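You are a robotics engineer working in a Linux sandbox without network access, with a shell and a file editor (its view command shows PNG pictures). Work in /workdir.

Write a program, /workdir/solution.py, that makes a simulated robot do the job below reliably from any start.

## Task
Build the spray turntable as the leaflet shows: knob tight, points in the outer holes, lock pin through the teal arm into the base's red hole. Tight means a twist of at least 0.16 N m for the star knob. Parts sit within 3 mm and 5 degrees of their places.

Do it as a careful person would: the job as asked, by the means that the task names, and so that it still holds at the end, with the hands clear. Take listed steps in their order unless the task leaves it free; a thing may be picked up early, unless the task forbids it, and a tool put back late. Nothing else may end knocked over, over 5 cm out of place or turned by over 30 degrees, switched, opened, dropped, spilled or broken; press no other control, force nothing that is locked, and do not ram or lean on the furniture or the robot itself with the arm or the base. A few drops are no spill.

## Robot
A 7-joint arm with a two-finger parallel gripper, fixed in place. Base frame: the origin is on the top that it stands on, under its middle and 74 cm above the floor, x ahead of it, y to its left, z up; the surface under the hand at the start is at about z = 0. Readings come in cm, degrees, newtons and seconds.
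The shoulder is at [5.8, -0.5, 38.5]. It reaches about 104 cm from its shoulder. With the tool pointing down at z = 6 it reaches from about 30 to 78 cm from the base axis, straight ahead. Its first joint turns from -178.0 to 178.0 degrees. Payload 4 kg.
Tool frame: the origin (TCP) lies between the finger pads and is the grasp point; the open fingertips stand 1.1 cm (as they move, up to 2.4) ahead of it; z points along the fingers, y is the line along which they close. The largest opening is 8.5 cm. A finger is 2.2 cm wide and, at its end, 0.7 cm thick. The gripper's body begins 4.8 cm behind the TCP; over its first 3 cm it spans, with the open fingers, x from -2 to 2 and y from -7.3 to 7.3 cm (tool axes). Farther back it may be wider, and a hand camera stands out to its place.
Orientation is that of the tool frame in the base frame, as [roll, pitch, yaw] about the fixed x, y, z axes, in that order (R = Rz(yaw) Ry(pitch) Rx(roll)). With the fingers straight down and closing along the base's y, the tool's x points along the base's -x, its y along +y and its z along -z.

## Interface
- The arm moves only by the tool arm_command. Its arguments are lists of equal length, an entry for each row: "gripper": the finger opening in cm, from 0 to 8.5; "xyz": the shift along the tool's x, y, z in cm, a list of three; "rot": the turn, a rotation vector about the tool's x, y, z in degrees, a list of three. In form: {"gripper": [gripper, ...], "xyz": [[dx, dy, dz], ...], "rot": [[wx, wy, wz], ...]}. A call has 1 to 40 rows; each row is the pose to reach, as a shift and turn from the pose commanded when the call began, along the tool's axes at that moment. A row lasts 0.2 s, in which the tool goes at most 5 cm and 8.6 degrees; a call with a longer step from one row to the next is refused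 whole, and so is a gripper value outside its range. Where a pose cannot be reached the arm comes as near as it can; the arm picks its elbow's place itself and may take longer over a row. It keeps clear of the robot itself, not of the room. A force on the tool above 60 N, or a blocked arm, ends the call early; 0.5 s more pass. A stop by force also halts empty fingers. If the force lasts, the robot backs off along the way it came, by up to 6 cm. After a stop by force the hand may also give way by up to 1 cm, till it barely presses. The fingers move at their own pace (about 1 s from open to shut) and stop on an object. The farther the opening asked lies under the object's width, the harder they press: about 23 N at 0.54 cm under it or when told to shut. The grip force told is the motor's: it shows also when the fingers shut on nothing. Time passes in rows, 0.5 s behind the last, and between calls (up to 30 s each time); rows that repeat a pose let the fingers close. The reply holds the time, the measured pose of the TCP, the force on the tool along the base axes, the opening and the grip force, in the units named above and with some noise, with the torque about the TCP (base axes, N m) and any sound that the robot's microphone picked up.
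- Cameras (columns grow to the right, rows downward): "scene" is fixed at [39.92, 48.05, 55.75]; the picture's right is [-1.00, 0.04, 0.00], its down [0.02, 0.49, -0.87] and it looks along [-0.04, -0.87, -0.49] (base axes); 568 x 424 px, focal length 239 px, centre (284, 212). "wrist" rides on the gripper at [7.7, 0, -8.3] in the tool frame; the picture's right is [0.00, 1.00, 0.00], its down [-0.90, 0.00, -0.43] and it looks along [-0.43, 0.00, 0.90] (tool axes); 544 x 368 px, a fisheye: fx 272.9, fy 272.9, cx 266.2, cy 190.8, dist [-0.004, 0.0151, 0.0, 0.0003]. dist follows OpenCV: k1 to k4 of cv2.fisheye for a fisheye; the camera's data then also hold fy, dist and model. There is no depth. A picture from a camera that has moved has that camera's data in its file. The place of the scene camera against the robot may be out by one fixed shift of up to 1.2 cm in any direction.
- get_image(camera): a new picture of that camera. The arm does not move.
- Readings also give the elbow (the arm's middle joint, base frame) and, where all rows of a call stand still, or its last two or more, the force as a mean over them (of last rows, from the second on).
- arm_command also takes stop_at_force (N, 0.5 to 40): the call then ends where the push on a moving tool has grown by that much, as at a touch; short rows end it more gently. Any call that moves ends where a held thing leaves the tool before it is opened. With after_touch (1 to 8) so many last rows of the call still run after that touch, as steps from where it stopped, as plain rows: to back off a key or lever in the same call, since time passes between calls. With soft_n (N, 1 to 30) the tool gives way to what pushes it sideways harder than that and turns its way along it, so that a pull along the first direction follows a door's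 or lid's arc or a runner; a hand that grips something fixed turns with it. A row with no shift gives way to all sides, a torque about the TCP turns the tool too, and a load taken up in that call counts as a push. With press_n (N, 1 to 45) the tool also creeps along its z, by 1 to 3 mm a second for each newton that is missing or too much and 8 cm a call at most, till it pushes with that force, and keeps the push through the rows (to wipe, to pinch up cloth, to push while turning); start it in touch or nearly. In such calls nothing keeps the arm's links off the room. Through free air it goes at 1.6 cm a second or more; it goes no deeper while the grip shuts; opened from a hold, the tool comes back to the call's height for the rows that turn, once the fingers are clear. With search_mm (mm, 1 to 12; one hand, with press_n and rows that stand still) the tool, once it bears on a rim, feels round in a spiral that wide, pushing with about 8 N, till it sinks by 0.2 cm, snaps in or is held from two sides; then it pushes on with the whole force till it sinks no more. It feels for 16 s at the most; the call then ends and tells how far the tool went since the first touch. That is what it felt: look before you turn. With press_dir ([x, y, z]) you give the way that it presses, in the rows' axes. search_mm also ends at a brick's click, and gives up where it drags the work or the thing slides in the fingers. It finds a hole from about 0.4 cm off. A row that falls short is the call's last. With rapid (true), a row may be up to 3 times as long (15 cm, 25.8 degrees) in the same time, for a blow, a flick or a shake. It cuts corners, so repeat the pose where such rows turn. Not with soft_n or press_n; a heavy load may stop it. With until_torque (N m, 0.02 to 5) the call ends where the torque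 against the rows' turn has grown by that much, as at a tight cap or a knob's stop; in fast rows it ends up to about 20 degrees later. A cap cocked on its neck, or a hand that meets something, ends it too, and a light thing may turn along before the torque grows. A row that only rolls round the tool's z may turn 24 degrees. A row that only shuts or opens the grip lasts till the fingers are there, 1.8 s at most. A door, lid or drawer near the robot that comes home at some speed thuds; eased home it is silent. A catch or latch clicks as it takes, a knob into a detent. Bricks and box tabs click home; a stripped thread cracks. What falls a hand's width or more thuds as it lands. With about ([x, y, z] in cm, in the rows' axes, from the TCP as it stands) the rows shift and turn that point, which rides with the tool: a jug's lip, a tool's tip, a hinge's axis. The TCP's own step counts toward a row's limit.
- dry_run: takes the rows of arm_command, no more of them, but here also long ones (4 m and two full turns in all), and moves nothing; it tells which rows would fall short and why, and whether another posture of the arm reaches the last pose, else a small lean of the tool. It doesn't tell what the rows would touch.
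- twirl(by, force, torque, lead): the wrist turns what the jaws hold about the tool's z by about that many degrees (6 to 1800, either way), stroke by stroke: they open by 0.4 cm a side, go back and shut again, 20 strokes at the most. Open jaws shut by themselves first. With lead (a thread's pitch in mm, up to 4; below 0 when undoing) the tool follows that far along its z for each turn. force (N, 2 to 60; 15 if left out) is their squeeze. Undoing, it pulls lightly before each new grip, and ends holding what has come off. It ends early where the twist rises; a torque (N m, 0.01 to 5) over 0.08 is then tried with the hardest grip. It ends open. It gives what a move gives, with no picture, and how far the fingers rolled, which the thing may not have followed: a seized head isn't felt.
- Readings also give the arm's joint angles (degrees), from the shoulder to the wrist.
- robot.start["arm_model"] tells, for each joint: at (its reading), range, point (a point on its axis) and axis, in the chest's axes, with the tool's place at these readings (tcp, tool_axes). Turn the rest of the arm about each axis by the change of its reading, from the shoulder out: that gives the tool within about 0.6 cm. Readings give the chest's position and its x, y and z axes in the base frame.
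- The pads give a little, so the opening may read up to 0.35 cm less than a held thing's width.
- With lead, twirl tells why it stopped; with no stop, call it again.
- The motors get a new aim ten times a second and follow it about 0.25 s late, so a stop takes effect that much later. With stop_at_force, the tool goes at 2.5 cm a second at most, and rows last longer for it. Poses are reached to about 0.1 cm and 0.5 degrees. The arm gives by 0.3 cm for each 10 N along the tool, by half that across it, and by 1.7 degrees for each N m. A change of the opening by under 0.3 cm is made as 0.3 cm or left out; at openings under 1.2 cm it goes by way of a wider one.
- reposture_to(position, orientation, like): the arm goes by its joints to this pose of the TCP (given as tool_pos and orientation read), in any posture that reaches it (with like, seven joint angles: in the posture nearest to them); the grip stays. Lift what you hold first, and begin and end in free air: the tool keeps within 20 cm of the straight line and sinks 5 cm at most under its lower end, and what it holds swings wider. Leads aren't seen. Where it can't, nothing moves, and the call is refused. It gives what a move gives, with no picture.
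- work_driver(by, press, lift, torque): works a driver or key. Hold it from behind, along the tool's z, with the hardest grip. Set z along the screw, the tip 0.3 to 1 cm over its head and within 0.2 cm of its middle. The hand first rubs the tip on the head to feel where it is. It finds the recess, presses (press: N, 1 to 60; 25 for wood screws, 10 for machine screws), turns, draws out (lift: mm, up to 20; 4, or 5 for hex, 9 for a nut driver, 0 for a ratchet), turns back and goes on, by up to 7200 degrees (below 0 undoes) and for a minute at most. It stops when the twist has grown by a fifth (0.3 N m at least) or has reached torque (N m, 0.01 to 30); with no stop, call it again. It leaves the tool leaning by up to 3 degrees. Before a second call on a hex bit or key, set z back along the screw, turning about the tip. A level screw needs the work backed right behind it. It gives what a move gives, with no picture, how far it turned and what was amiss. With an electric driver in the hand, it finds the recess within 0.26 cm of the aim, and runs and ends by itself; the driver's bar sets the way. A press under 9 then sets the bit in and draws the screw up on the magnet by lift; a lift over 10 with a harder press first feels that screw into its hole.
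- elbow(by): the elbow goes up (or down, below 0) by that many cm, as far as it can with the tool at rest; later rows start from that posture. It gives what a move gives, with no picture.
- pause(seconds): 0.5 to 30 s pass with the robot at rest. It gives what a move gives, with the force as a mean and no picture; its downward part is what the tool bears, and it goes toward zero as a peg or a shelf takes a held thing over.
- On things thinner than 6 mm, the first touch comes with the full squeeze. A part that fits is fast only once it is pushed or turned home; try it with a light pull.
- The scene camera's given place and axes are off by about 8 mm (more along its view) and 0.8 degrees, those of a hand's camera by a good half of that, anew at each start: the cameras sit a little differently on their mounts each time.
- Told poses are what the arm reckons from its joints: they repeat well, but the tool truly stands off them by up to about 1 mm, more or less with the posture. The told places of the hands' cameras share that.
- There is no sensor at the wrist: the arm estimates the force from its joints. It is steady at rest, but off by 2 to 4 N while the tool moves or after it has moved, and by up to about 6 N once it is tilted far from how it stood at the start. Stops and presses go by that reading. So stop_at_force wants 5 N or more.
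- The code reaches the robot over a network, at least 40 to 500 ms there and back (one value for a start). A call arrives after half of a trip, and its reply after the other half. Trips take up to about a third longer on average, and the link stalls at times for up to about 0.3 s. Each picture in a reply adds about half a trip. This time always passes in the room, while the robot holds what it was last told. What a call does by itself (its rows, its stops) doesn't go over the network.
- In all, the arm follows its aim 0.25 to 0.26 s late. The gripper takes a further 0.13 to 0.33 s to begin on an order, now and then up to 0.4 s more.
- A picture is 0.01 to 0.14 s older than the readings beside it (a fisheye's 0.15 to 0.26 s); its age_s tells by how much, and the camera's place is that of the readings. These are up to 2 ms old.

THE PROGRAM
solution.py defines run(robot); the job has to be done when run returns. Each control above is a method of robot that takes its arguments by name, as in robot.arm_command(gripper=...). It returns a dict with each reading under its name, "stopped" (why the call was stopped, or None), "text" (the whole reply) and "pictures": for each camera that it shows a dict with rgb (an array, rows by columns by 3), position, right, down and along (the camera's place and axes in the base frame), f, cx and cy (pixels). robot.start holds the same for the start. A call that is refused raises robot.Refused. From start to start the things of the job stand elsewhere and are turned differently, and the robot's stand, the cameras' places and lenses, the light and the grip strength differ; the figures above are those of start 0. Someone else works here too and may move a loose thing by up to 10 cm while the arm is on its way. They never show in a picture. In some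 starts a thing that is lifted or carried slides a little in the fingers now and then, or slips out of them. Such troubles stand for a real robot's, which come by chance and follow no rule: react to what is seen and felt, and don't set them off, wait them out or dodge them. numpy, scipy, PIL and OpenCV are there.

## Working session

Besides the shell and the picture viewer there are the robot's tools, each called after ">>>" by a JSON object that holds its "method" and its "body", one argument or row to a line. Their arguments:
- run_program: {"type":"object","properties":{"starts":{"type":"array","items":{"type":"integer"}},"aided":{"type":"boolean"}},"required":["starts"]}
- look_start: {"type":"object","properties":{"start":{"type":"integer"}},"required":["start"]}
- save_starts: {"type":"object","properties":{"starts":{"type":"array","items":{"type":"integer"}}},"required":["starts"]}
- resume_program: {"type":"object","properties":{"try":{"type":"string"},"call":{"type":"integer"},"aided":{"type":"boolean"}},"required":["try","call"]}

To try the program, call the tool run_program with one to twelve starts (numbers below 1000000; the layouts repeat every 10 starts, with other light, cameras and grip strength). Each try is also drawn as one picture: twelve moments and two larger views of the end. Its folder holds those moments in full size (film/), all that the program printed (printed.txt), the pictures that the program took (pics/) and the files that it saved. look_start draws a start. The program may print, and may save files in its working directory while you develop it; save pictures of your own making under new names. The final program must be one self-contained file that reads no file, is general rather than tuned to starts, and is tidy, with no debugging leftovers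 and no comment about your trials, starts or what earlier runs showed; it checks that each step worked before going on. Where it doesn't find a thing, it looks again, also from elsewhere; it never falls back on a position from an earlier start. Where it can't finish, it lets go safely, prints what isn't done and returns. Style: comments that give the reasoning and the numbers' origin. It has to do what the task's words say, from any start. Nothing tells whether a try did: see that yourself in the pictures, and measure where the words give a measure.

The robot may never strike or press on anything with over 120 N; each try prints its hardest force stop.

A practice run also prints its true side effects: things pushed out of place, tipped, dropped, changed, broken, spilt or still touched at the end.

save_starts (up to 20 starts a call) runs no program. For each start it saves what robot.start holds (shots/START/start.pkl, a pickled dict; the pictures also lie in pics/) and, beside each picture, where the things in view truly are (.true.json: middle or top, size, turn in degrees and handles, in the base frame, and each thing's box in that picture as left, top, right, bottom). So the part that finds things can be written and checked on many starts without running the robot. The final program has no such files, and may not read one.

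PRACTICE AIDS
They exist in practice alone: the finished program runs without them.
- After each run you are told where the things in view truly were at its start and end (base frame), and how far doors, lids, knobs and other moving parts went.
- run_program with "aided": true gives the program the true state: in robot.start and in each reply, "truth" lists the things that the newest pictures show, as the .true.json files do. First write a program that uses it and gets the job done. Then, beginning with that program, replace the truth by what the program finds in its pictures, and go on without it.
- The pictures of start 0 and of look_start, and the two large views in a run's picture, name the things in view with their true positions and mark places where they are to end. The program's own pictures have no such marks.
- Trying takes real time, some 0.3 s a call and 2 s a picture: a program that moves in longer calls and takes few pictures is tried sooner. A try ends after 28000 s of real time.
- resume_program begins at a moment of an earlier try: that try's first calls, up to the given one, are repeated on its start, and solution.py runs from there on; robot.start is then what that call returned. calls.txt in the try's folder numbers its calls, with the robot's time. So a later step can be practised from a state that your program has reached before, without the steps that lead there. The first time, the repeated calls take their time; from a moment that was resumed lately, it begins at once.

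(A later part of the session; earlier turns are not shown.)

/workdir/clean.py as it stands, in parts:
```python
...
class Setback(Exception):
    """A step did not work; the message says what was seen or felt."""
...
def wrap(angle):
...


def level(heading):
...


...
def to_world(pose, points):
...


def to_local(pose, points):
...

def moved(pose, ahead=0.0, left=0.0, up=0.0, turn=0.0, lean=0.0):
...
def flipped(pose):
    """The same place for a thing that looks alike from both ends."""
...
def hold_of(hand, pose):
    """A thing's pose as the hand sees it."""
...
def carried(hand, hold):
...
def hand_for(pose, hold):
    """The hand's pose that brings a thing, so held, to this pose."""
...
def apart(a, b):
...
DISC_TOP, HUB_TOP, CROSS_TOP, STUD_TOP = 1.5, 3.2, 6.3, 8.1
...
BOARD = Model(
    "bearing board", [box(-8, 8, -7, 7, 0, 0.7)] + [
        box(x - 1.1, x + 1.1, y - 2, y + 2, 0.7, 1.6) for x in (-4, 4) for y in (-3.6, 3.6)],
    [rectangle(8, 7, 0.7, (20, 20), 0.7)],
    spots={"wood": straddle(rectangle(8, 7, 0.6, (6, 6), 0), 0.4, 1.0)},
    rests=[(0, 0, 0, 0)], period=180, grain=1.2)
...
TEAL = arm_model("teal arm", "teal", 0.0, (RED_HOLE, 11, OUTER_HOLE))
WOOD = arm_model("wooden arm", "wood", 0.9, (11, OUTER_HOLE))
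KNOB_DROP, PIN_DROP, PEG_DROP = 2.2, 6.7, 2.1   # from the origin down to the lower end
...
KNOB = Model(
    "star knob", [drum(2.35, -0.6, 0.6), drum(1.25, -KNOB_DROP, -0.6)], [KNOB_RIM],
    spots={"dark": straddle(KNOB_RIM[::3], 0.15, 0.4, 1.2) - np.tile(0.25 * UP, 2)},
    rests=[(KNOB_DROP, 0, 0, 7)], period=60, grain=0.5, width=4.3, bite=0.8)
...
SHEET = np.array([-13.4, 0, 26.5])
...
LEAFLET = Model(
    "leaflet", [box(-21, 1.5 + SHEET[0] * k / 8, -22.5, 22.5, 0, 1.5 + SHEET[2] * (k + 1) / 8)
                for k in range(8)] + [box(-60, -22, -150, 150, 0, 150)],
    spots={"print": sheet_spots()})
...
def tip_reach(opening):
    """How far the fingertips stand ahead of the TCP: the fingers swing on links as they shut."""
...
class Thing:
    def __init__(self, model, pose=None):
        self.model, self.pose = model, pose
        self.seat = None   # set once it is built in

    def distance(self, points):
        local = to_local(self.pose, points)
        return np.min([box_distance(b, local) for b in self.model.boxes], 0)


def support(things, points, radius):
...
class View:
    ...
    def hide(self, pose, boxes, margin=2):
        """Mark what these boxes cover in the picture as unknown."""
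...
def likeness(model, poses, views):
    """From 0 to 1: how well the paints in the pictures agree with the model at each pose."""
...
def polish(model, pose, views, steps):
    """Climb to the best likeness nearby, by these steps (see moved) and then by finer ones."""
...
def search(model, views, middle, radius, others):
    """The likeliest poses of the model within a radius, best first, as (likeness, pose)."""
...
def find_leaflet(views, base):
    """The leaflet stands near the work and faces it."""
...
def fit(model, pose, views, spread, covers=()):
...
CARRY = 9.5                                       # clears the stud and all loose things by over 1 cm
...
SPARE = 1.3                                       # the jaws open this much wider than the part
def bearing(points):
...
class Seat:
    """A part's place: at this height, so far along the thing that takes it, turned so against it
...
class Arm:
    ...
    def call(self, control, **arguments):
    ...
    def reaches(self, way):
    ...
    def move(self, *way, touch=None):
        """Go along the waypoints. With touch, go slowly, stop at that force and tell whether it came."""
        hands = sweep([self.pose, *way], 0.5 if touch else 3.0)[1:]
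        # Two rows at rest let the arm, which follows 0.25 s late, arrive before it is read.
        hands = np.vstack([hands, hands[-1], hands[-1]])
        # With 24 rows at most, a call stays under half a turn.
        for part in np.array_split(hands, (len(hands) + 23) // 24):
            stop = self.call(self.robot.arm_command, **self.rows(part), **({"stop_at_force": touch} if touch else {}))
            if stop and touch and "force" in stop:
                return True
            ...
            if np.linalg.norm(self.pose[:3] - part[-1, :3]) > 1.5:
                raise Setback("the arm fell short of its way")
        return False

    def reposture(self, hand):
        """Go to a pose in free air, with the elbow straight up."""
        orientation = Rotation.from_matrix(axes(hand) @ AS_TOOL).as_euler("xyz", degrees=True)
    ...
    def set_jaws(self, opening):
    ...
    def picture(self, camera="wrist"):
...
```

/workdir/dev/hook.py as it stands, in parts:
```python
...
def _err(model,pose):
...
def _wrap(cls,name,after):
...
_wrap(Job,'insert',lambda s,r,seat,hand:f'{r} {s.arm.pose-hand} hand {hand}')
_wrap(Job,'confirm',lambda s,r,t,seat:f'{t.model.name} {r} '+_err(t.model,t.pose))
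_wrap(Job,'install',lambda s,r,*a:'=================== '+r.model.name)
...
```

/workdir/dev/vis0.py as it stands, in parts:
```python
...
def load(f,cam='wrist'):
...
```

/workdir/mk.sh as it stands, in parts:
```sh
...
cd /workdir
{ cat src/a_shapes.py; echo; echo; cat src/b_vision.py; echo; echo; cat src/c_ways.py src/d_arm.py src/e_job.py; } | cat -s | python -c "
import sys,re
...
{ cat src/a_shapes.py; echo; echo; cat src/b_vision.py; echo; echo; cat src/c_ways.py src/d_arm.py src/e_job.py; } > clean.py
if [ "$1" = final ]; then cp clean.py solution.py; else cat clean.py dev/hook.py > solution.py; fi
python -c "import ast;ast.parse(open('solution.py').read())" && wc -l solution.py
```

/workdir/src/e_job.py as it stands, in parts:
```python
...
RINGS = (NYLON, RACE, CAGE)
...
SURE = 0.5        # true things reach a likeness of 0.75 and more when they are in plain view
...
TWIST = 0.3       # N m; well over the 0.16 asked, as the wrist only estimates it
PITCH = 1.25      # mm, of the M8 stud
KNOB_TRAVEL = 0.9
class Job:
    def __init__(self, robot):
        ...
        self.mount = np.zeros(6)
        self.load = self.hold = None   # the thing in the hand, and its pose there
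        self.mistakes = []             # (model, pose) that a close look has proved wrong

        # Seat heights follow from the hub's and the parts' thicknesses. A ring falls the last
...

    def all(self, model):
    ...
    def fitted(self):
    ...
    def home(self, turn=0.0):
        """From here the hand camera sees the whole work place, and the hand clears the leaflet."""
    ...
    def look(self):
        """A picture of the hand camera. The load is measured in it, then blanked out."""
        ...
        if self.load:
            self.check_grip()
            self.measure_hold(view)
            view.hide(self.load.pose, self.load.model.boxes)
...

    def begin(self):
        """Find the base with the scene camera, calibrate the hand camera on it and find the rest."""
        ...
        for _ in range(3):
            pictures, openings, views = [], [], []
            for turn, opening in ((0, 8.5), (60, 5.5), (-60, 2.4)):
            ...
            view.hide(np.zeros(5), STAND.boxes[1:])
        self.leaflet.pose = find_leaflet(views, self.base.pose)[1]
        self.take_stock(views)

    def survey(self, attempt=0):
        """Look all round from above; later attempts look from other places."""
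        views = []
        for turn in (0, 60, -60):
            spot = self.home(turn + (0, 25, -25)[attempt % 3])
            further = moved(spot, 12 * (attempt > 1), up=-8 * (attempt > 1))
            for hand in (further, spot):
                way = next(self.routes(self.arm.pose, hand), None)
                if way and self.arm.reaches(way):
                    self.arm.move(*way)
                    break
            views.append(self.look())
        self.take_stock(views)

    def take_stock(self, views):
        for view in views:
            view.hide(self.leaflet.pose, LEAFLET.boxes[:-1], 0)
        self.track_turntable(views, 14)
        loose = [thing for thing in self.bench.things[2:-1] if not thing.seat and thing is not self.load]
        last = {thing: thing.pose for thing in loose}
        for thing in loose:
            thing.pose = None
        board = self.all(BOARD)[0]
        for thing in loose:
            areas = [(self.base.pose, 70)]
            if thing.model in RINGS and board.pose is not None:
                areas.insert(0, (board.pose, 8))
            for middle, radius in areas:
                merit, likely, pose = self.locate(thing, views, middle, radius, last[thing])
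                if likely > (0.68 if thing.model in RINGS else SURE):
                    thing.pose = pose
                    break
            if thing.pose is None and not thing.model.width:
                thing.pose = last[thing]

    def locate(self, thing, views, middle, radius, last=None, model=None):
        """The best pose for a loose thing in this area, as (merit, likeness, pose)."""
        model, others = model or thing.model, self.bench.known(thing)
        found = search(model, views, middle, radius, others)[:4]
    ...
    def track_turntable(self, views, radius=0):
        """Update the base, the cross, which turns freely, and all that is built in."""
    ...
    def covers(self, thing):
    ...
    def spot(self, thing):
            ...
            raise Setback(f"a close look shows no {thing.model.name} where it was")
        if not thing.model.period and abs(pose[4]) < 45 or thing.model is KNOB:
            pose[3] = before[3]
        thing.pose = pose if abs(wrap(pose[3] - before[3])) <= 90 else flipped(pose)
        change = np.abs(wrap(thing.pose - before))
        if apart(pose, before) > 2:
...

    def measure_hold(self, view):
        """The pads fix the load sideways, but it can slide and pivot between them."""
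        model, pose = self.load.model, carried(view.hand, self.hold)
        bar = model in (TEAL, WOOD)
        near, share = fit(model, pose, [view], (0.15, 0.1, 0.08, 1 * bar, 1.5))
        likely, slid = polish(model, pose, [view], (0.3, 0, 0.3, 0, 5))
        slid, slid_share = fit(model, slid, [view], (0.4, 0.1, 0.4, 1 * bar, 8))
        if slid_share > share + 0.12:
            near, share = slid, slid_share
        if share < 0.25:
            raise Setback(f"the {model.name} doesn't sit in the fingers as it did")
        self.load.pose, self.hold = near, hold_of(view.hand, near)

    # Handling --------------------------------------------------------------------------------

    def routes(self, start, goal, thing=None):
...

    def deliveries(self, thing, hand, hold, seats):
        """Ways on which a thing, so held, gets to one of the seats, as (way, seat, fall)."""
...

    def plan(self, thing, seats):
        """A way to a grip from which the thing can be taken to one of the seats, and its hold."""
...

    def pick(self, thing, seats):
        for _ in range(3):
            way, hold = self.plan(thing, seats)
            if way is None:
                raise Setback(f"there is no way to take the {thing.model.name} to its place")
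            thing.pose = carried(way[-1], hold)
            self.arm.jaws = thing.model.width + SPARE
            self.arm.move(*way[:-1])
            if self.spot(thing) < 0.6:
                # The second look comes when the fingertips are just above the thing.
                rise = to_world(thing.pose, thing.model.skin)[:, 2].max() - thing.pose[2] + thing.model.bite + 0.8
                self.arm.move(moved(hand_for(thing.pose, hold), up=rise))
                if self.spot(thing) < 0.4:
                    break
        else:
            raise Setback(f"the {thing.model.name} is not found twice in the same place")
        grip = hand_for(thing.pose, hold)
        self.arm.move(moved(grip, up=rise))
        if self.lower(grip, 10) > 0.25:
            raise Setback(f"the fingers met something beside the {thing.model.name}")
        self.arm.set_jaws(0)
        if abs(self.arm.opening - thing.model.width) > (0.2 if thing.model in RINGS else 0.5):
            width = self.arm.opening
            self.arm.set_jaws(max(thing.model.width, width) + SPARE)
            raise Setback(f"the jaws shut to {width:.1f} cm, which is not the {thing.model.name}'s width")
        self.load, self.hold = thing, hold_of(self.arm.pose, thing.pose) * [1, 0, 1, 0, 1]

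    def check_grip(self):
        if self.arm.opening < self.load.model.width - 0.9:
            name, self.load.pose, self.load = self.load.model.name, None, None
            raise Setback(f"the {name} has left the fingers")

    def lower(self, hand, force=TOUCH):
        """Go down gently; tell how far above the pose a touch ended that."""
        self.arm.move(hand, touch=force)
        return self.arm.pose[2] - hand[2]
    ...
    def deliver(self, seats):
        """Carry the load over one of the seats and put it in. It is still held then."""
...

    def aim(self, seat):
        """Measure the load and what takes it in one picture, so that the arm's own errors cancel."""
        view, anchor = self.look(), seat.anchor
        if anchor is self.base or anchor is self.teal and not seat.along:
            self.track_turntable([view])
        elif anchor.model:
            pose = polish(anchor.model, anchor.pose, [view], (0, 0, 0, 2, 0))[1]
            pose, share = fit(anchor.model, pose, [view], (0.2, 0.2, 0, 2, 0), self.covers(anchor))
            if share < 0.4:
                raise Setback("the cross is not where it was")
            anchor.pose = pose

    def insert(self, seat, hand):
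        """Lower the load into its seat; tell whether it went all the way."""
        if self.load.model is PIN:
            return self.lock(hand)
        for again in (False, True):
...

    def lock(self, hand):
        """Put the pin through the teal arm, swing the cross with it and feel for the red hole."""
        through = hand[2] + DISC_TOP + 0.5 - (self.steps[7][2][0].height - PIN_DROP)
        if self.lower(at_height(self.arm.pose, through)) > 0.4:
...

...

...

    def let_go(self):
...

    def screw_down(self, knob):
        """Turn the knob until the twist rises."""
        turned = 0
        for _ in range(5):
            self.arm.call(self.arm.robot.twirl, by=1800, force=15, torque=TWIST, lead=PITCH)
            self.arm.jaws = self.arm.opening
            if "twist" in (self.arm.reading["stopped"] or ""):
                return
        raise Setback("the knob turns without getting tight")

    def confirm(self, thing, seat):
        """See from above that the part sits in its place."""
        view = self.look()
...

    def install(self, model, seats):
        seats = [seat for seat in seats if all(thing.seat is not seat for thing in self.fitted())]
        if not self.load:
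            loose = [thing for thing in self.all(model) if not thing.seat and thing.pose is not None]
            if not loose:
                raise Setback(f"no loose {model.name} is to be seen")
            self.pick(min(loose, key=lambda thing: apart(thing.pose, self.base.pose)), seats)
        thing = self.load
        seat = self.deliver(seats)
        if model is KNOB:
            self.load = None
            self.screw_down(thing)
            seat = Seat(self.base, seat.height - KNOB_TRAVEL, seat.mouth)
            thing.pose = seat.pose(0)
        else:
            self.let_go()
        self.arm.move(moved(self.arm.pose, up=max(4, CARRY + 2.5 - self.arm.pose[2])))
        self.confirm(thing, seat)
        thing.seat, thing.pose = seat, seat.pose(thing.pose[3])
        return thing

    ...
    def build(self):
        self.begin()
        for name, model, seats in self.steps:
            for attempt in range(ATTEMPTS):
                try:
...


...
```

```bash
cd /workdir && cat > ed.py <<'E'
def sub(f,a,b):
    s=open(f).read(); assert s.count(a)==1,(f,a,s.count(a)); open(f,'w').write(s.replace(a,b))
def method(f,name,new):
    """replace a whole method/function"""
    import re
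    s=open(f).read(); m=re.search(r'^( *)def '+name+r'\(',s,re.M); assert m,name
    ind=len(m.group(1)); rest=s[m.end():]
    e=re.search(r'\n\n+(?= {0,%d}\S)'%ind,rest)
    end=m.end()+e.start() if e else len(s.rstrip('\n'))
    open(f,'w').write(s[:m.start()]+new.strip('\n')+s[end:])
A,B,C,D,J=[f'src/{n}.py' for n in ('a_shapes','b_vision','c_ways','d_arm','e_job')]
H='dev/hook.py'
E
python - <<'E'
from ed import *
sub(J,'''        self.load = self.hold = None   # the thing in the hand, and its pose there
        self.mistakes = []             # (model, pose) that a close look has proved wrong
''','''        self.load = None               # the thing in the hand
        self.grasp = self.hold = None  # its pose there: as it was gripped, and as last seen
        self.mistakes = []             # (model, pose) that a close look has proved wrong
''')
sub(J,"        self.leaflet.pose = find_leaflet(views, self.base.pose)[1]\n        self.take_stock(views)\n","        self.take_stock(views)\n")
sub(J,"pictures, openings, views = [], [], []","pictures, openings = [], []")
method(J,'survey','''
    def survey(self, attempt=0):
        """Look all round from above; later attempts look from other places."""
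        spot = moved(self.home(), *((0, 0), (-6, 0), (0, 12), (0, -12))[attempt % 4])
        views = []
        for turn in (0, 60, -60):
            hand = moved(spot, turn=turn + (0, 25, -25)[attempt % 3])
            if not (self.travel([hand, self.home(turn)]) or views):
                self.arm.reposture(self.home())
            views.append(self.look())
        self.take_stock(views)

    def seek(self, thing):
        """Look for a missing part from closer by: first where it was, then all round the base."""
        self.mistakes.clear()
        board, best = self.all(BOARD)[0].pose, (0, 0, None)
        places = [thing.last_seen, board if thing.model in RINGS else None, self.base.pose]
        places += [moved(self.base.pose, *shift[:2]) for shift in 27 * level(np.arange(0, 360, 45))]
        for place in places:
            # From this pose the spot under the fingers is in the middle of the picture.
            if place is not None and self.travel(
                    np.array([*place[:2], 18, bearing(place) + turn, lean])
                    for lean in (10, 30, -10) for turn in (0, 60, -60, 120, -120)):
                view = self.look()
                view.hide(self.leaflet.pose, LEAFLET.boxes[:-1], 0)
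                best = max(best, self.locate(thing, [view], place, 22), key=lambda option: option[0])
                if best[0] > 1.5:
                    break
        if best[1] < SURE:
            raise Setback(f"no loose {thing.model.name} is to be seen")
        thing.pose = best[2]
''')
method(J,'take_stock','''
    def take_stock(self, views):
        likely, pose = find_leaflet(views, self.base.pose)
        if self.leaflet.pose is None or likely > likeness(LEAFLET, self.leaflet.pose[None], views)[0] + 0.1:
            self.leaflet.pose = pose
        for view in views:
            view.hide(self.leaflet.pose, LEAFLET.boxes[:-1], 0)
        self.track_turntable(views, 14)
        loose = [thing for thing in self.bench.things[2:-1] if not thing.seat and thing is not self.load]
        for thing in loose:
            thing.lose()
        board = self.all(BOARD)[0]
        for thing in loose:
            areas = [(self.base.pose, 70)]
            if thing.model in RINGS and board.pose is not None:
                areas.insert(0, (board.pose, 8))
            for middle, radius in areas:
                _, likely, pose = self.locate(thing, views, middle, radius, thing.last_seen)
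                if likely > (0.68 if thing.model in RINGS else SURE):
                    thing.pose = pose
                    break
            if thing.pose is None and not thing.model.width:
                thing.pose = thing.last_seen
''')
sub(A,'''        self.seat = None   # set once it is built in
''','''        self.seat = None   # set once it is built in
        self.last_seen = None

    def lose(self):
        if self.pose is not None:
            self.last_seen, self.pose = self.pose, None
''')
sub(J,"            thing.pose = None\n            raise Setback(f\"a close look","            thing.lose()\n            raise Setback(f\"a close look")
sub(J,"if not thing.model.period and abs(pose[4]) < 45 or thing.model is KNOB:\n            pose[3] = before[3]\n        thing.pose = pose if abs(wrap(pose[3] - before[3])) <= 90 else flipped(pose)\n",
'''if abs(pose[4]) < 45:
            period = thing.model.period or 1e-9
            pose[3] -= period * round((pose[3] - before[3]) / period)
        thing.pose = pose if abs(wrap(pose[3] - before[3])) <= 90 else flipped(pose)
''')
method(J,'measure_hold','''
    def measure_hold(self, view):
        """The pads fix the load sideways, but it can slide and pivot between them."""
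        model, pose = self.load.model, carried(view.hand, self.grasp)
        bar = model in (TEAL, WOOD)
        near, share = fit(model, pose, [view], (0.15, 0.1, 0.08, 1 * bar, 1.5))
        slid = polish(model, pose, [view], (0.3, 0, 0.3, 0, 5))[1]
        slid, slid_share = fit(model, slid, [view], (0.4, 0.1, 0.4, 1 * bar, 8))
        if slid_share > share + 0.12:
            near, share, self.grasp = slid, slid_share, hold_of(view.hand, slid)
        if share < 0.25:
            raise Setback(f"the {model.name} doesn't sit in the fingers as it did")
        self.load.pose, self.hold = near, hold_of(view.hand, near)
''')
sub(J,'''    def deliveries(self''','''    def travel(self, hands):
        """Go to the first of these poses that can be reached; tell whether there was one."""
        for hand in hands:
            for way in itertools.islice(self.routes(self.arm.pose, hand), 3):
                if self.arm.reaches(way):
                    self.arm.move(*way)
                    return True
        return False

    def make_room(self):
        """Where the cross would hit the leaflet, nudge that back, by well under the 5 cm allowed."""
        leaflet = self.leaflet.pose
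        ends = np.vstack([to_local(leaflet, to_world(moved(self.base.pose, up=CROSS_TOP - 0.9, turn=turn), TEAL.skin))
                          for turn in (0, 90)])
        gap = np.min(ends[:, 0] - SHEET[0] * ends[:, 2] / SHEET[2], where=np.abs(ends[:, 1]) < 22, initial=9)
        if gap > 0.8:
            return
        push = min(2 - gap, 3.2)
        self.arm.set_jaws(2.4)
        # Fingertips 3 cm over the table meet the sheet when the TCP is 0.4 cm behind its lower edge.
        if self.travel(moved(leaflet, 3.5, up=5.4, turn=turn) for turn in (0, 180)):
            start = self.arm.pose
            self.arm.move(start - [*(3.9 + push) * level(leaflet[3]), 0, 0], touch=20)
            self.leaflet.pose = moved(leaflet, -max(apart(self.arm.pose, start) - 3.9, 0))
            self.arm.move(start)

    def deliveries(self''')
method(J,'pick','''
    def pick(self, thing, seats):
        model = thing.model
        for _ in range(3):
            way, hold = self.plan(thing, seats)
            if way is None:
                thing.lose()
                raise Setback(f"there is no way to take the {model.name} to its place")
            thing.pose = carried(way[-1], hold)
            self.arm.jaws = model.width + SPARE
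            self.arm.move(*way[:-1])
            if self.spot(thing) < 0.6:
                break
        # The last looks come when the fingertips are just above the thing.
        rise = to_world(thing.pose, model.skin)[:, 2].max() - thing.pose[2] + model.bite + 0.8
        for _ in range(3):
            self.arm.move(moved(hand_for(thing.pose, hold), up=rise))
            if self.spot(thing) < 0.3:
                break
        else:
            raise Setback(f"the {model.name} is not found twice in the same place")
        grip = hand_for(thing.pose, hold)
        self.arm.move(moved(grip, up=rise))
        if self.lower(grip, 10) > 0.25:
            raise Setback(f"the fingers met something beside the {model.name}")
        self.arm.set_jaws(0)
        width = self.arm.opening
        if abs(width - model.width) > (0.2 if model in RINGS else 0.5):
            self.arm.set_jaws(min(max(model.width, width) + SPARE, 8.5))
            raise Setback(f"the jaws shut to {width:.1f} cm, which is not the {model.name}'s width")
        self.load = thing
        self.grasp = self.hold = hold_of(self.arm.pose, thing.pose) * [1, 0, 1, 0, 1]
''')
method(J,'check_grip','''
    def check_grip(self):
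        if self.arm.opening < self.load.model.width - 0.9:
            thing, self.load = self.load, None
            thing.pose = carried(self.arm.pose, self.hold)
            thing.lose()
            raise Setback(f"the {thing.model.name} has left the fingers")
''')
sub(J,"return self.lock(hand)","return self.lock(seat, hand)")
sub(J,"def lock(self, hand):","def lock(self, seat, hand):")
sub(J,"(self.steps[7][2][0].height - PIN_DROP)","(seat.height - PIN_DROP)")
sub(J,"through = hand[2] + DISC_TOP + 0.5 - (seat.height - PIN_DROP)","through = hand[2] + DISC_TOP + 0.5 - (carried(hand, self.hold)[2] - PIN_DROP)")
method(J,'screw_down','''
    def screw_down(self, knob):
        """Take the knob anew, squarely, and turn it until the twist rises."""
        grip = np.array([*self.base.pose[:2], knob.pose[2] - KNOB.bite + tip_reach(KNOB.width), knob.pose[3], 0])
        self.arm.move(grip, touch=10)
        for _ in range(5):
            self.arm.call(self.arm.robot.twirl, by=1800, force=15, torque=TWIST, lead=PITCH)
            self.arm.jaws = self.arm.opening
            if "twist" in (self.arm.reading["stopped"] or ""):
                return
        raise Setback("the knob turns without getting tight")
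''')
method(J,'confirm','''
    def confirm(self, thing):
        """See from above that the part sits in its seat."""
        view, model = self.look(), thing.model
        self.track(thing.seat, view)
        place = thing.seat.pose(thing.pose[3])
        if model is KNOB:
            place = polish(model, place, [view], (0, 0, 0, 12, 0))[1]
        pose, share = fit(model, place, [view], (0.1, 0.1, 0.3, 3 * bool(model.period), 0), self.covers(thing))
        return share, likeness(model, pose[None], [view])[0], pose - place
''')
method(J,'aim','''
    def aim(self, seat):
        """Measure the load and what takes it in one picture, so that the arm's own errors cancel."""
        self.track(seat, self.look())

    def track(self, seat, view):
        anchor = seat.anchor
        if anchor is self.base or anchor is self.teal and not seat.along:
            self.track_turntable([view])
        elif anchor.model:
            pose = polish(anchor.model, anchor.pose, [view], (0, 0, 0, 2, 0))[1]
            pose, share = fit(anchor.model, pose, [view], (0.2, 0.2, 0, 2, 0), self.covers(anchor))
            if share < 0.4:
                raise Setback("the cross is not where it was")
            anchor.pose = pose
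''')
method(J,'install','''
    def install(self, model, seats):
        seats = [seat for seat in seats if all(thing.seat is not seat for thing in self.fitted())]
        if not self.load:
            thing = min((thing for thing in self.all(model) if not thing.seat),
                        key=lambda thing: np.inf if thing.pose is None else apart(thing.pose, self.base.pose))
            if thing.pose is None:
                self.seek(thing)
            self.pick(thing, seats)
        thing = self.load
        seat = self.deliver(seats)
        self.let_go()
        if model is KNOB:
            self.screw_down(thing)
            seat = Seat(self.base, seat.height - KNOB_TRAVEL, seat.mouth)
        thing.seat, thing.pose = seat, seat.pose(thing.pose[3])
        self.arm.move(moved(self.arm.pose, up=max(4, CARRY + 2.5 - self.arm.pose[2])))
        self.confirm(thing)
        return thing
''')
sub(J,"        self.begin()\n","        self.begin()\n        self.make_room()\n")
sub(D,'''                raise Setback("the arm fell short of its way")
''','''                raise Setback("the arm fell short of its way")
        # Over many moves the elbow wanders to one side, which the planned postures don't allow for.
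        if abs(self.reading["joint angles"][2]) > 25 and self.pose[2] > CARRY + 2 and not touch:
            self.call(self.robot.elbow, by=30)
''')
sub(H,"_wrap(Job,'confirm',lambda s,r,t,seat:","_wrap(Job,'seek',lambda s,r,t:_err(t.model,t.pose))\n_wrap(Job,'make_room',lambda s,r:f'{s.leaflet.pose}')\n_wrap(Job,'confirm',lambda s,r,t:")
E
./mk.sh; sed -n '/def deliver(self/,/def aim/p' src/e_job.py | head -5
```

```text
1481 solution.py
    def deliver(self, seats):
        """Carry the load over one of the seats and put it in. It is still held then."""
        thing = self.load
        way, seat, fall = next((option for option in self.deliveries(thing, self.arm.pose, self.hold, seats)
                                if self.arm.reaches(option[0])), (None, None, None))
```

>>> {"method": "run_program", "body": {
  "starts": [32,33,37],
  "aided": true
}}

```text
start 32: the program ran to its end; ended at 1020 s after 447 calls; force stops 0; side effects: none; picture: runs/013_start32/film.png
truly, at the start (base frame, cm): turntable base middle [28.6, 41.0, 4.1], turned 13.0 degrees; bearing race middle [47.7, 6.6, 1.8], turned 56.0 degrees; roller cage middle [41.7, 10.6, 1.9], turned 56.0 degrees; bearing race middle [52.2, 13.3, 1.8], turned 56.0 degrees; lower cross arm middle [29.7, 9.6, 0.9], turned 88.0 degrees; upper cross arm middle [24.4, 75.2, 0.9], turned 92.0 degrees; nylon washer middle [46.2, 17.3, 1.8], turned 56.0 degrees; lock pin middle [34.5, 67.4, 4.4], turned 105.0 degrees; painting point middle [43.2, 58.4, 3.7], turned 105.0 degrees; painting point middle [37.4, 56.8, 3.7], turned 105.0 degrees; painting point middle [41.7, 63.7, 3.7], turned 105.0 degrees; painting point middle [35.9, 62.1, 3.7], turned 105.0 degrees; star knob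 middle [40.3, 69.0, 3.8], turned 105.0 degrees; leaflet middle [5.0, 44.3, 13.3], turned 94.0 degrees
truly, at the end (base frame, cm): turntable base middle [28.6, 41.0, 4.1], turned 13.0 degrees; lower cross arm middle [28.5, 41.0, 5.4], turned -166.0 degrees; upper cross arm middle [28.5, 41.0, 5.4], turned 104.0 degrees; lock pin middle [33.9, 42.3, 4.5], turned 92.0 degrees; painting point middle [43.1, 44.5, 7.5], turned 90.0 degrees; painting point middle [32.1, 26.4, 7.5], turned 89.0 degrees; painting point middle [41.7, 63.6, 3.7], turned 105.0 degrees; painting point middle [25.0, 55.5, 7.5], turned 120.0 degrees; star knob middle [28.6, 41.0, 8.2], turned 92.0 degrees; leaflet middle [1.7, 43.6, 13.3], turned 97.0 degrees; point block middle [38.8, 62.8, 1.2], turned 105.0 degrees
star knob: there is no way to the star knob's place with this grip
painting point 1: the cross is not where it was
painting point 1: the cross is not where it was
painting point 2: there is no way to take the painting point to its place
painting point 3: the cross is not where it was
painting point 3: the cross is not where it was
painting point 3: the cross is not where it was
painting point 3: the cross is not where it was
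painting point 3: the cross is not where it was
painting point 4: there is no way to take the painting point to its place
painting point 4: there is no way to take the painting point to its place
painting point 4: there is no way to take the painting point to its place
painting point 4: there is no way to take the painting point to its place
painting point 4: there is no way to take the painting point to its place
painting point 4: there is no way to take the painting point to its place
Stopped: the painting point 4 could not be fitted.
Not done: painting point 4.
real 1482

start 33: the program ran to its end; ended at 490 s after 244 calls; force stops 0; side effects: none; picture: runs/013_start33/film.png
truly, at the start (base frame, cm): turntable base middle [45.5, -12.0, 4.1], turned -147.0 degrees; bearing race middle [80.0, -33.8, 1.8], turned 142.0 degrees; roller cage middle [75.5, -39.4, 1.9], turned 142.0 degrees; bearing race middle [73.7, -28.8, 1.8], turned 142.0 degrees; lower cross arm middle [59.6, -39.7, 0.9], turned 139.0 degrees; upper cross arm middle [22.0, 5.1, 0.9], turned 117.0 degrees; nylon washer middle [69.2, -34.5, 1.8], turned 142.0 degrees; lock pin middle [34.1, 26.2, 4.4], turned 112.0 degrees; painting point middle [43.8, 18.2, 3.7], turned 112.0 degrees; painting point middle [38.2, 16.0, 3.7], turned 112.0 degrees; painting point middle [41.7, 23.3, 3.7], turned 112.0 degrees; painting point middle [36.2, 21.1, 3.7], turned 112.0 degrees; star knob middle [39.7, 28.4, 3.8], turned 112.0 degrees; point block middle [39.0, 22.2, 1.2], turned 112.0 degrees
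truly, at the end (base frame, cm): turntable base middle [45.5, -12.0, 4.1], turned -147.0 degrees; lower cross arm middle [45.5, -12.0, 5.4], turned -148.0 degrees; upper cross arm middle [22.0, 5.1, 0.9], turned 117.0 degrees; lock pin middle [34.1, 26.2, 4.4], turned 112.0 degrees; painting point middle [43.8, 18.2, 3.7], turned 112.0 degrees; painting point middle [38.2, 16.0, 3.7], turned 112.0 degrees; painting point middle [41.7, 23.3, 3.7], turned 112.0 degrees; painting point middle [36.2, 21.1, 3.7], turned 112.0 degrees; star knob middle [39.7, 28.4, 3.8], turned 112.0 degrees; point block middle [39.0, 22.2, 1.2], turned 112.0 degrees; leaflet middle [28.2, -32.3, 13.3], turned 140.0 degrees; four inch roller cover middle [-20.9, 4.6, 5.1], turned 148.0 degrees; four inch roller cover middle [-22.3, 14.5, 5.1], turned 171.0 degrees
teal arm: stopped in row 12: the held thing left the tool; the commanded pose is now the measured one
  the teal arm has left the fingers
wooden arm: a close look shows no wooden arm where it was
wooden arm: a close look shows no wooden arm where it was
wooden arm: a close look shows no wooden arm where it was
wooden arm: the wooden arm lies 3 cm from where it was
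wooden arm: a close look shows no wooden arm where it was
wooden arm: a close look shows no wooden arm where it was
Stopped: the wooden arm could not be fitted.
Not done: wooden arm, nylon washer, star knob, lock pin, painting point 1, painting point 2, painting point 3, painting point 4.
real 629

start 37: the program ran to its end; ended at 888 s after 399 calls; force stops 0; side effects: none; picture: runs/013_start37/film.png
truly, at the start (base frame, cm): turntable base middle [46.9, -2.6, 4.1], turned 84.0 degrees; bearing race middle [79.7, -9.0, 1.8], turned 172.0 degrees; roller cage middle [78.7, -16.1, 1.9], turned 172.0 degrees; bearing race middle [71.8, -7.9, 1.8], turned 172.0 degrees; lower cross arm middle [64.8, -28.1, 0.9], turned 122.0 degrees; upper cross arm middle [19.1, 18.0, 0.9], turned 132.0 degrees; nylon washer middle [70.8, -15.1, 1.8], turned 172.0 degrees; lock pin middle [30.6, 21.2, 4.4], turned 154.0 degrees; painting point middle [46.8, 31.3, 1.1], turned -86.0 degrees; painting point middle [40.4, 16.4, 3.7], turned 154.0 degrees; painting point middle [38.1, 24.2, 3.7], turned 154.0 degrees; painting point middle [35.5, 18.8, 3.7], turned 154.0 degrees; star knob middle [33.2, 26.6, 3.8], turned 154.0 degrees; point block middle [36.8, 21.5, 1.2], turned 154.0 degrees; bearing board middle [75.3, -12.0, 0.8], turned 172.0 degrees; leaflet middle [26.6, -22.8, 13.3], turned 121.0 degrees
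truly, at the end (base frame, cm): turntable base middle [46.9, -2.6, 4.1], turned 84.0 degrees; lower cross arm middle [46.9, -2.6, 5.4], turned -95.0 degrees; upper cross arm middle [47.0, -2.6, 5.4], turned 175.0 degrees; nylon washer middle [46.9, -2.6, 6.5], turned -100.0 degrees; lock pin middle [47.5, 2.8, 4.5], turned 146.0 degrees; painting point middle [46.8, 31.3, 1.1], turned -86.0 degrees; painting point middle [48.3, 12.3, 7.5], turned 139.0 degrees; painting point middle [45.5, -17.5, 7.5], turned 93.0 degrees; painting point middle [61.9, -4.1, 7.5], turned 124.0 degrees; star knob middle [46.9, -2.6, 8.2], turned 150.0 degrees; point block middle [36.8, 21.5, 1.2], turned 154.0 degrees
lower bearing race: a close look shows no bearing race where it was
roller cage: a close look shows no roller cage where it was
upper bearing race: a close look shows no bearing race where it was
painting point 4: a close look shows no painting point where it was
painting point 4: a close look shows no painting point where it was
painting point 4: there is no way to take the painting point to its place
painting point 4: there is no way to take the painting point to its place
painting point 4: a close look shows no painting point where it was
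painting point 4: a close look shows no painting point where it was
Stopped: the painting point 4 could not be fitted.
Not done: painting point 4.
real 1240
```

```bash
cd /workdir; awk '/nylon washer *$/ && /====/{p=1} p' runs/013_start32/log.txt | grep -v "  pic " | grep -v "^        " | cut -c1-230 | head -130
```

```text
 245 c136 install =================== nylon washer 
 245 c138 plan star knob hand [40.34 68.9   6.03 75.21 10.  ] hold [ -0.23  -0.    -1.41   0.   -10.  ] n6 
 251 c140 spot star knob 0.08 [40.33 68.91  4.6  74.57  0.  ] err[ 0.03 -0.09 -0.  ] tilt0 
 254 c142 spot star knob 0.01 [40.32 68.91  4.6  74.5   0.  ] err[ 0.02 -0.09 -0.  ] tilt0 
 258 c144    arm_c {'stop_at_force': 10} [40.34, 68.85, 5.97] F [0.2, -0.3, 0.2] o 5.68 [61 81 -9 25  8 64 10] 
 260 c145 pick [-0.26 -0.   -1.4   0.   -9.8 ] o4.67 
 260 c145 SETBACK in install there is no way to the star knob's place with this grip
 268 c149 measure_hold [-0.13  0.01 -1.39  0.   -9.58] [28.69 41.   33.6  61.09  0.39] err[-0.   -0.09 -0.  ] tilt0 
 273 c152 measure_hold [-0.13  0.   -1.39  0.   -9.69] [ 28.53  40.99  33.53 121.23   0.3 ] err[ 0.03 -0.11  0.03] tilt0 
 281 c156 measure_hold [-0.14  0.   -1.39  0.   -9.56] [28.84 40.89 33.57  1.21  0.66] err[ 0.05 -0.01 -0.03] tilt0 
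 281 c156 take_stock mount [ 0.01 -0.12  0.77 -0.05 -0.15 -0.05]
 290 c159 measure_hold [-0.13  0.01 -1.39  0.   -9.8 ] [28.48 40.85 11.69 60.11 -0.51] err[-0.02 -0.06 -0.01] tilt1 
 290 c159 aim [28.6  40.95  0.   12.9  -0.  ] err[-0.   -0.05  0.  ] a-0.1 tilt0 
 292 c161 measure_hold [-0.13 -0.   -1.39  0.   -9.78] [28.71 40.91 10.98 59.69  0.23] err[ 0.01 -0.09 -0.02] tilt0 
 292 c161 aim [28.62 40.97  0.   12.9  -0.  ] err[ 0.02 -0.03  0.  ] a-0.1 tilt0 
 296 c163    arm_c {'stop_at_force': 7} [28.55, 40.89, 11.16] F [0.5, 0.8, -1.6] o 4.67 [ 55  42  -9 112  21  17 -20] ["stopped in row 5: the force on the tool changed by as much as was asked; the commanded pose now lies on the ro
 296 c163 insert True [-0.01  0.01 -0.03  0.22 -0.28] hand [28.56 40.88 11.19 60.    9.78] 
 299 c165    arm_c {'stop_at_force': 10} [28.64, 40.96, 11.17] F [1.1, -1.3, 0.6] o 5.36 [ 51  46 -14 102  18  35 -16] 
 366 c166    twirl {'by': 1800} [28.59, 41.03, 11.02] F [0.4, -0.1, 0.4] o 6.95 [  88   51   43  104  -49   45 -169] ['fingers rolled: 930.0', 'strokes: 6']
 429 c167    twirl {'by': 1800} [28.59, 40.89, 10.89] F [0.0, -0.9, 0.5] o 6.95 [  88   52   43  104  -50   45 -168] ['fingers rolled: 720.0', 'strokes: 5']
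 486 c168    twirl {'by': 1800} [28.53, 41.03, 10.88] F [0.9, -1.1, -0.1] o 6.92 [  76   46   23  104  -29   35 -101] ['fingers rolled: 501.0', 'strokes: 5', 'stopped: the twist at the wrist rose to the torque asked for']
 489 c170    elbow {'by': 30} [28.58, 41.02, 14.92] F [0.6, -0.8, 0.7] o 6.92 [  72   41   17  102  -18   40 -110] ['out of reach, approached as far as the arm can: row 1']
 489 c171 confirm star knob (np.float64(1.0), np.float64(0.7207066218058268), array([-0.01,  0.04,  0.12, -1.35, -0.  ])) [28.61 40.92  8.9  60.22  0.  ] err[ 0.01 -0.08 -0.1 ] tilt0 
 489 c171 install =================== star knob 
 489 c173 plan lock pin hand [34.54 67.31  8.51 60.    5.  ] hold [-0.11 -0.   -1.4   0.   -5.  ] n6 
 497 c175 spot lock pin 0.15 [34.58 67.46  7.1  60.    0.  ] err[ 0.08  0.06 -0.  ] tilt0 
 500 c177 spot lock pin 0.04 [34.57 67.43  7.1  60.    0.  ] err[ 0.07  0.03 -0.  ] tilt0 
 504 c179    arm_c {'stop_at_force': 10} [34.61, 67.41, 8.51] F [-0.2, -2.4, 1.3] o 3.13 [ 65  76 -10  32  11  68 -11] 
 506 c180 pick [-0.14  0.   -1.42  0.   -4.8 ] o1.8 
 511 c183 measure_hold [-0.16 -0.01 -1.42  0.   -4.1 ] [33.92 42.04 16.06 45.18  0.64] err[ 0.04 -0.04  0.06] tilt0 
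 511 c183 aim [28.64 40.91  5.4  13.03 -0.  ] err[ 0.04 -0.09 -0.  ] a0.0 tilt0 
 513 c185 measure_hold [-0.7   0.02 -1.94  0.   -1.68] [33.64 41.8  13.21 44.68  2.64] err[-0.27 -0.31 -0.48] tilt1 
 513 c185 aim [28.63 40.93  5.4  12.99 -0.  ] err[ 0.03 -0.07 -0.  ] a-0.0 tilt0 
 515 c187 measure_hold [-0.71  0.   -1.95  0.   -1.5 ] [33.95 42.03 13.64 45.16  0.3 ] err[-0.24 -0.36 -0.46] tilt3 
 515 c187 aim [28.67 40.94  5.4  12.92 -0.  ] err[ 0.07 -0.06 -0.  ] a-0.1 tilt0 
 519 c189    arm_c {'stop_at_force': 7} [34.58, 42.77, 14.18] F [2.0, -0.9, 2.3] o 1.8 [ 51  45  -9  93  10  41 -20] ["stopped in row 6: the force on the tool changed by as much as was asked; the commanded pose now lies on the row
 529 c190    arm_c {'press_n': 6} [34.29, 42.71, 9.66] F [0.9, -1.3, 2.1] o 1.8 [ 51  51  -9  92  10  39 -20] ['the tool went since the first touch: [-0.28, -0.04, -4.47]', 'stopped in row 5: it sank and bears again, or is held fr
 531 c191    arm_c {'stop_at_force': 7} [34.13, 42.6, 10.17] F [0.6, -1.1, 0.1] o 1.8 [ 51  50  -9  92  10  40 -20] ["stopped in row 4: the force on the tool changed by as much as was asked; the commanded pose now lies on the row'
 533 c192    arm_c {'stop_at_force': 12} [34.15, 42.58, 10.57] F [0.1, -1.1, -0.4] o 1.8 [ 51  50  -9  92  10  40 -20] 
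 535 c193    arm_c {'stop_at_force': 7} [34.16, 42.58, 9.63] F [0.7, -1.2, 3.1] o 1.8 [ 51  51  -9  92  10  39 -20] 
 535 c193 insert True [-0.34 -0.05  0.11 -0.2  -2.6 ] hand [34.5  42.63  9.52 45.    1.5 ] 
 538 c196 confirm lock pin (np.float64(0.8), np.float64(0.9444444444444444), array([ 0.01,  0.06, -0.08, -0.  , -0.  ])) [33.97 42.15  7.4  44.8   0.  ] err[-0.03 -0.25  0.2 ] tilt1 
 538 c196 install =================== lock pin 
 538 c198 plan painting point hand [37.41 56.75  4.95 60.    0.  ] hold [ 0.    0.   -1.95  0.    0.  ] n6 
 543 c200 spot painting point 0.04 [37.43 56.79  3.   60.   -0.  ] err[ 0.03 -0.01 -0.  ] tilt0 
 546 c202 spot painting point 0.03 [37.4 56.8  3.  60.  -0. ] err[ 0.  0. -0.] tilt0 
 551 c204    arm_c {'stop_at_force': 10} [37.41, 56.74, 4.88] F [-0.9, -1.0, 1.4] o 3.64 [ 56  69 -12  56  13  55  -8] 
 553 c205 pick [ 0.04  0.   -1.91 -0.   -0.1 ] o2.4 
 558 c208 measure_hold [ 0.07  0.01 -1.83  0.   -0.51] [32.04 26.27 11.68 45.02 -0.28] err[ 0.05 -0.03  0.08] tilt0 
 558 c208 aim [ 28.65  41.01   5.4  104.18  -0.  ] err[ 0.05  0.01 -0.  ] a0.2 tilt0 
 560 c210 measure_hold [ 0.08  0.01 -1.82  0.   -0.49] [32.35 26.46  9.15 45.03 -0.  ] err[0.05 0.06 0.15] tilt0 
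 560 c210 SETBACK in aim the cross is not where it was
 560 c210 SETBACK in install the cross is not where it was
 567 c214 measure_hold [ 0.07  0.01 -1.83 -0.   -0.5 ] [28.88 41.18 33.24 61.05  9.28] err[ 0.02 -0.02  0.13] tilt10 
 574 c217    elbow {'by': 30} [28.6, 40.94, 34.98] F [0.8, -0.1, 0.4] o 2.4 [ 36  24 -27  91   2  62  60] ['out of reach, approached as far as the arm can: row 1']
 574 c218 measure_hold [ 0.06  0.01 -1.83 -0.   -0.49] [ 28.44  41.23  33.21 120.88   9.63] err[-0.   -0.07  0.1 ] tilt10 
 582 c222 measure_hold [ 0.06  0.01 -1.83 -0.   -0.29] [29.07 40.88 33.27  1.18  9.89] err[ 0.05 -0.02  0.16] tilt10 
 582 c222 take_stock mount [ 0.01 -0.12  0.77 -0.05 -0.15 -0.05]
 590 c225 measure_hold [ 0.06  0.01 -1.82  0.   -0.65] [32.27 26.43 11.56 44.64 -0.26] err[0.07 0.03 0.06] tilt0 
 590 c225 aim [ 28.63  41.01   5.4  104.2   -0.  ] err[ 0.03  0.01 -0.  ] a0.2 tilt0 
 593 c227 measure_hold [ 0.07  0.01 -1.82  0.   -0.64] [32.29 26.45  9.16 45.14 -0.24] err[0.09 0.05 0.16] tilt0 
 593 c227 SETBACK in aim the cross is not where it was
 593 c227 SETBACK in install the cross is not where it was
 601 c231    elbow {'by': 30} [25.71, 35.56, 35.03] F [1.0, 0.4, -1.2] o 2.4 [ 32  13 -30 106   3  54  23] ['out of reach, approached as far as the arm can: row 1']
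 601 c232 measure_hold [ 0.05  0.01 -1.83 -0.   -0.62] [25.77 35.9  33.23 86.05  9.43] err[ 0.07 -0.02  0.12] tilt10 
 607 c235    elbow {'by': 30} [25.75, 35.64, 34.97] F [0.8, -1.5, 1.3] o 2.4 [ 29  20 -32  98   0  65  86] ['out of reach, approached as far as the arm can: row 1']
 607 c236 measure_hold [ 0.05  0.01 -1.83 -0.   -0.71] [ 25.46  35.79  33.14 145.8    9.5 ] err[ 0.05 -0.07  0.13] tilt10 
 615 c240 measure_hold [ 0.05  0.01 -1.83 -0.   -0.68] [26.06 35.82 33.24 25.88  9.3 ] err[ 0.05 -0.03  0.13] tilt10 
 615 c240 take_stock mount [ 0.01 -0.12  0.77 -0.05 -0.15 -0.05]
 624 c243 measure_hold [ 0.06  0.01 -1.82  0.   -0.67] [32.4  26.4  11.6  44.9  -0.18] err[0.1  0.01 0.1 ] tilt0 
 624 c243 aim [ 28.65  41.     5.4  104.2   -0.  ] err[ 0.05  0.   -0.  ] a0.2 tilt0 
 626 c245 measure_hold [ 0.06  0.01 -1.82 -0.   -0.54] [32.33 26.41  9.08 44.88  0.44] err[0.02 0.   0.08] tilt1 
 626 c245 aim [ 28.65  41.     5.4  104.18   0.  ] err[ 0.05 -0.   -0.  ] a0.2 tilt0 
 631 c247    arm_c {'stop_at_force': 7} [32.27, 26.37, 8.88] F [0.8, -0.8, 1.3] o 2.4 [ 39  42  -8 122  17  17 -16] 
 631 c247 insert True [-0.   -0.02  0.01 -0.1  -0.04] hand [32.27 26.39  8.87 45.    0.54] 
 634 c250 confirm painting point (np.float64(0.975609756097561), np.float64(0.8264007568359375), array([-0.02, -0.04,  0.02,  0.  , -0.  ])) [32.32 26.45  6.9  44.9   0.  ] err[0.02 0.05 0.1 ] tilt0 
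 634 c250 install =================== painting point 
 634 c250 plan painting point hand None hold None nNone 
 634 c250 SETBACK in pick there is no way to take the painting point to its place
 634 c250 SETBACK in install there is no way to take the painting point to its place
 648 c257    elbow {'by': 30} [28.64, 40.91, 34.97] F [-0.1, -1.8, -0.3] o 3.37 [ 35  24 -28  91   3  63  59] ['out of reach, approached as far as the arm can: row 1']
 656 c262 take_stock mount [ 0.01 -0.12  0.77 -0.05 -0.15 -0.05]
 656 c264 plan painting point hand [35.94 61.99  4.95 60.    0.  ] hold [ 0.    0.   -1.95  0.    0.  ] n6 
 666 c266 spot painting point 0.09 [35.96 62.08  3.   60.   -0.  ] err[ 0.06 -0.02 -0.  ] tilt0 
 668 c268 spot painting point 0.01 [35.95 62.09  3.   60.   -0.  ] err[ 0.05 -0.01 -0.  ] tilt0 
 673 c270    arm_c {'stop_at_force': 10} [35.99, 62.17, 4.98] F [0.2, -0.6, 2.1] o 3.67 [ 61  76 -12  40  13  66  -9] 
 675 c271 pick [-0.1  -0.   -1.99  0.   -0.3 ] o2.4 
 679 c274 measure_hold [-0.07  0.   -1.91 -0.   -0.34] [24.96 55.43 11.67 75.34 -0.31] err[0.06 0.04 0.07] tilt1 
 679 c274 aim [ 28.6   40.97   5.4  104.1   -0.  ] err[ 0.   -0.03 -0.  ] a0.1 tilt0 
 681 c276 measure_hold [-0.06  0.   -1.9   0.   -0.61] [24.98 55.48  9.2  74.84 -0.34] err[-0.02 -0.02  0.1 ] tilt0 
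 681 c276 aim [ 28.76  41.01   5.4  103.91  -0.  ] err[ 0.16  0.01 -0.  ] a-0.1 tilt0 
 685 c278    arm_c {'stop_at_force': 7} [25.23, 55.68, 9.46] F [-0.4, -1.6, 3.3] o 2.4 [ 63  58 -14  75  16  48  -7] ["stopped in row 6: the force on the tool changed by as much as was asked; the commanded pose now lies on the row
 694 c279    arm_c {'press_n': 8} [24.89, 55.53, 8.31] F [0.5, -1.4, 4.1] o 2.4 [ 64  59 -14  76  16  46  -8] ['the tool went since the first touch: [-0.34, -0.16, -1.07]', 'stopped in row 5: it sank and bears again, or is held fr
 696 c280    arm_c {'stop_at_force': 7} [24.88, 55.49, 8.71] F [0.3, -0.2, 1.5] o 2.4 [ 64  58 -14  76  16  46  -8] 
 696 c280 insert True [-0.28 -0.12 -0.09 -0.1   0.49] hand [25.16 55.61  8.8  75.    0.61] 
 699 c283 confirm painting point (np.float64(0.9512195121951219), np.float64(0.7718690674880455), array([-0.05, -0.03, -0.06,  0.  , -0.  ])) [25.15 55.57  6.9  74.9   0.  ] err[0.25 0.07 0.1 ] tilt0 
 699 c283 install =================== painting point 
 699 c285 plan painting point hand [43.12 58.25  4.95 60.    0.  ] hold [ 0.    0.   -1.95  0.    0.  ] n6 
 705 c287 spot painting point 0.05 [43.14 58.3   3.   60.   -0.  ] err[ 0.04  0.   -0.  ] tilt0 
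 707 c289 spot painting point 0.01 [43.14 58.29  3.   60.   -0.  ] err[ 0.04 -0.01 -0.  ] tilt0 
 712 c291    arm_c {'stop_at_force': 10} [43.13, 58.32, 4.94] F [1.1, -0.7, 1.3] o 3.67 [ 54  76 -11  40  12  65  -2] 
 714 c292 pick [-0.03 -0.   -1.97  0.   -0.  ] o2.4 
 718 c295 measure_hold [ 0.04 -0.   -1.87  0.   -0.43] [43.22 44.61 11.63 45.   -0.4 ] err[0.02 0.01 0.13] tilt0 
 718 c295 aim [28.66 40.95  5.4  14.41 -0.  ] err[ 0.06 -0.05 -0.  ] a0.4 tilt0 
 720 c297 measure_hold [ 0.05 -0.   -1.87 -0.   -0.13] [43.19 44.7   9.11 45.02  0.46] err[ 0.09 -0.01  0.11] tilt1 
 720 c297 SETBACK in aim the cross is not where it was
 720 c297 SETBACK in install the cross is not where it was
 727 c301 measure_hold [ 0.02  0.   -1.89  0.   -0.44] [28.88 41.18 33.19 60.83  9.49] err[ 0.02 -0.02  0.18] tilt10 
 734 c304    elbow {'by': 30} [28.68, 40.91, 35.0] F [0.6, -0.1, -1.5] o 2.4 [ 37  24 -25  90   1  63  60] ['out of reach, approached as far as the arm can: row 1']
 734 c305 measure_hold [ 0.02  0.   -1.9   0.   -0.36] [ 28.49  41.16  33.13 121.11   9.55] err[ 0.05 -0.04  0.12] tilt10 
 742 c309 measure_hold [ 0.03  0.   -1.88  0.   -0.09] [28.98 40.94 33.12  1.15  9.75] err[ 0.06 -0.06  0.11] tilt10 
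 742 c309 take_stock mount [ 0.01 -0.12  0.77 -0.05 -0.15 -0.05]
 749 c312 measure_hold [ 0.03  0.   -1.87 -0.   -0.44] [43.25 44.57 11.7  44.84 -0.25] err[ 0.05 -0.03  0.1 ] tilt0 
 749 c312 aim [28.66 40.91  5.4  14.43 -0.  ] err[ 0.06 -0.09 -0.  ] a0.4 tilt0 
 751 c314 measure_hold [ 0.05  0.   -1.86  0.   -0.25] [43.17 44.68  9.11 44.84 -0.05] err[ 0.07 -0.02  0.11] tilt0 
 751 c314 SETBACK in aim the cross is not where it was
 751 c314 SETBACK in install the cross is not where it was
 760 c318    elbow {'by': 30} [25.74, 35.7, 34.94] F [0.6, -0.2, -0.1] o 2.4 [ 34  13 -28 105   3  54  24] ['out of reach, approached as far as the arm can: row 1']
 760 c319 measure_hold [ 0.02  0.   -1.89  0.   -0.52] [25.77 36.   33.07 86.24  9.15] err[ 0.07 -0.01  0.06] tilt10 
 766 c322    elbow {'by': 30} [25.69, 35.68, 35.02] F [0.3, -0.7, -0.4] o 2.4 [ 30  20 -31  98   0  65  87] ['out of reach, approached as far as the arm can: row 1']
 766 c323 measure_hold [ 0.02  0.   -1.89 -0.   -0.57] [ 25.42  35.81  33.18 146.01   9.54] err[ 0.02 -0.05  0.07] tilt10 
 774 c327 measure_hold [ 0.01  0.   -1.89 -0.   -0.45] [26.01 35.81 33.17 25.97  9.3 ] err[ 0.   -0.04  0.06] tilt10 
 774 c327 take_stock mount [ 0.01 -0.12  0.77 -0.05 -0.15 -0.05]
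 782 c330 measure_hold [ 0.03  0.   -1.87 -0.   -0.22] [43.19 44.67 11.64 44.83  0.48] err[ 0.09 -0.04  0.14] tilt1 
 782 c330 aim [28.69 40.92  5.4  14.46 -0.  ] err[ 0.09 -0.08 -0.  ] a0.5 tilt0 
 784 c332 measure_hold [ 0.04  0.   -1.86 -0.   -0.24] [43.28 44.66  9.13 44.82 -0.03] err[0.08 0.06 0.13] tilt0 
 784 c332 aim [28.64 41.08  5.4  15.69 -0.  ] err[ 0.04  0.08 -0.  ] a1.7 tilt0 
 786 c334 measure_hold [ 0.04  0.   -1.86 -0.   -0.34] [43.14 45.05  9.13 45.3  -0.1 ] err[0.04 0.05 0.13] tilt0 
 786 c334 SETBACK in aim the cross is not where it was
 786 c334 SETBACK in install the cross is not where it was
```

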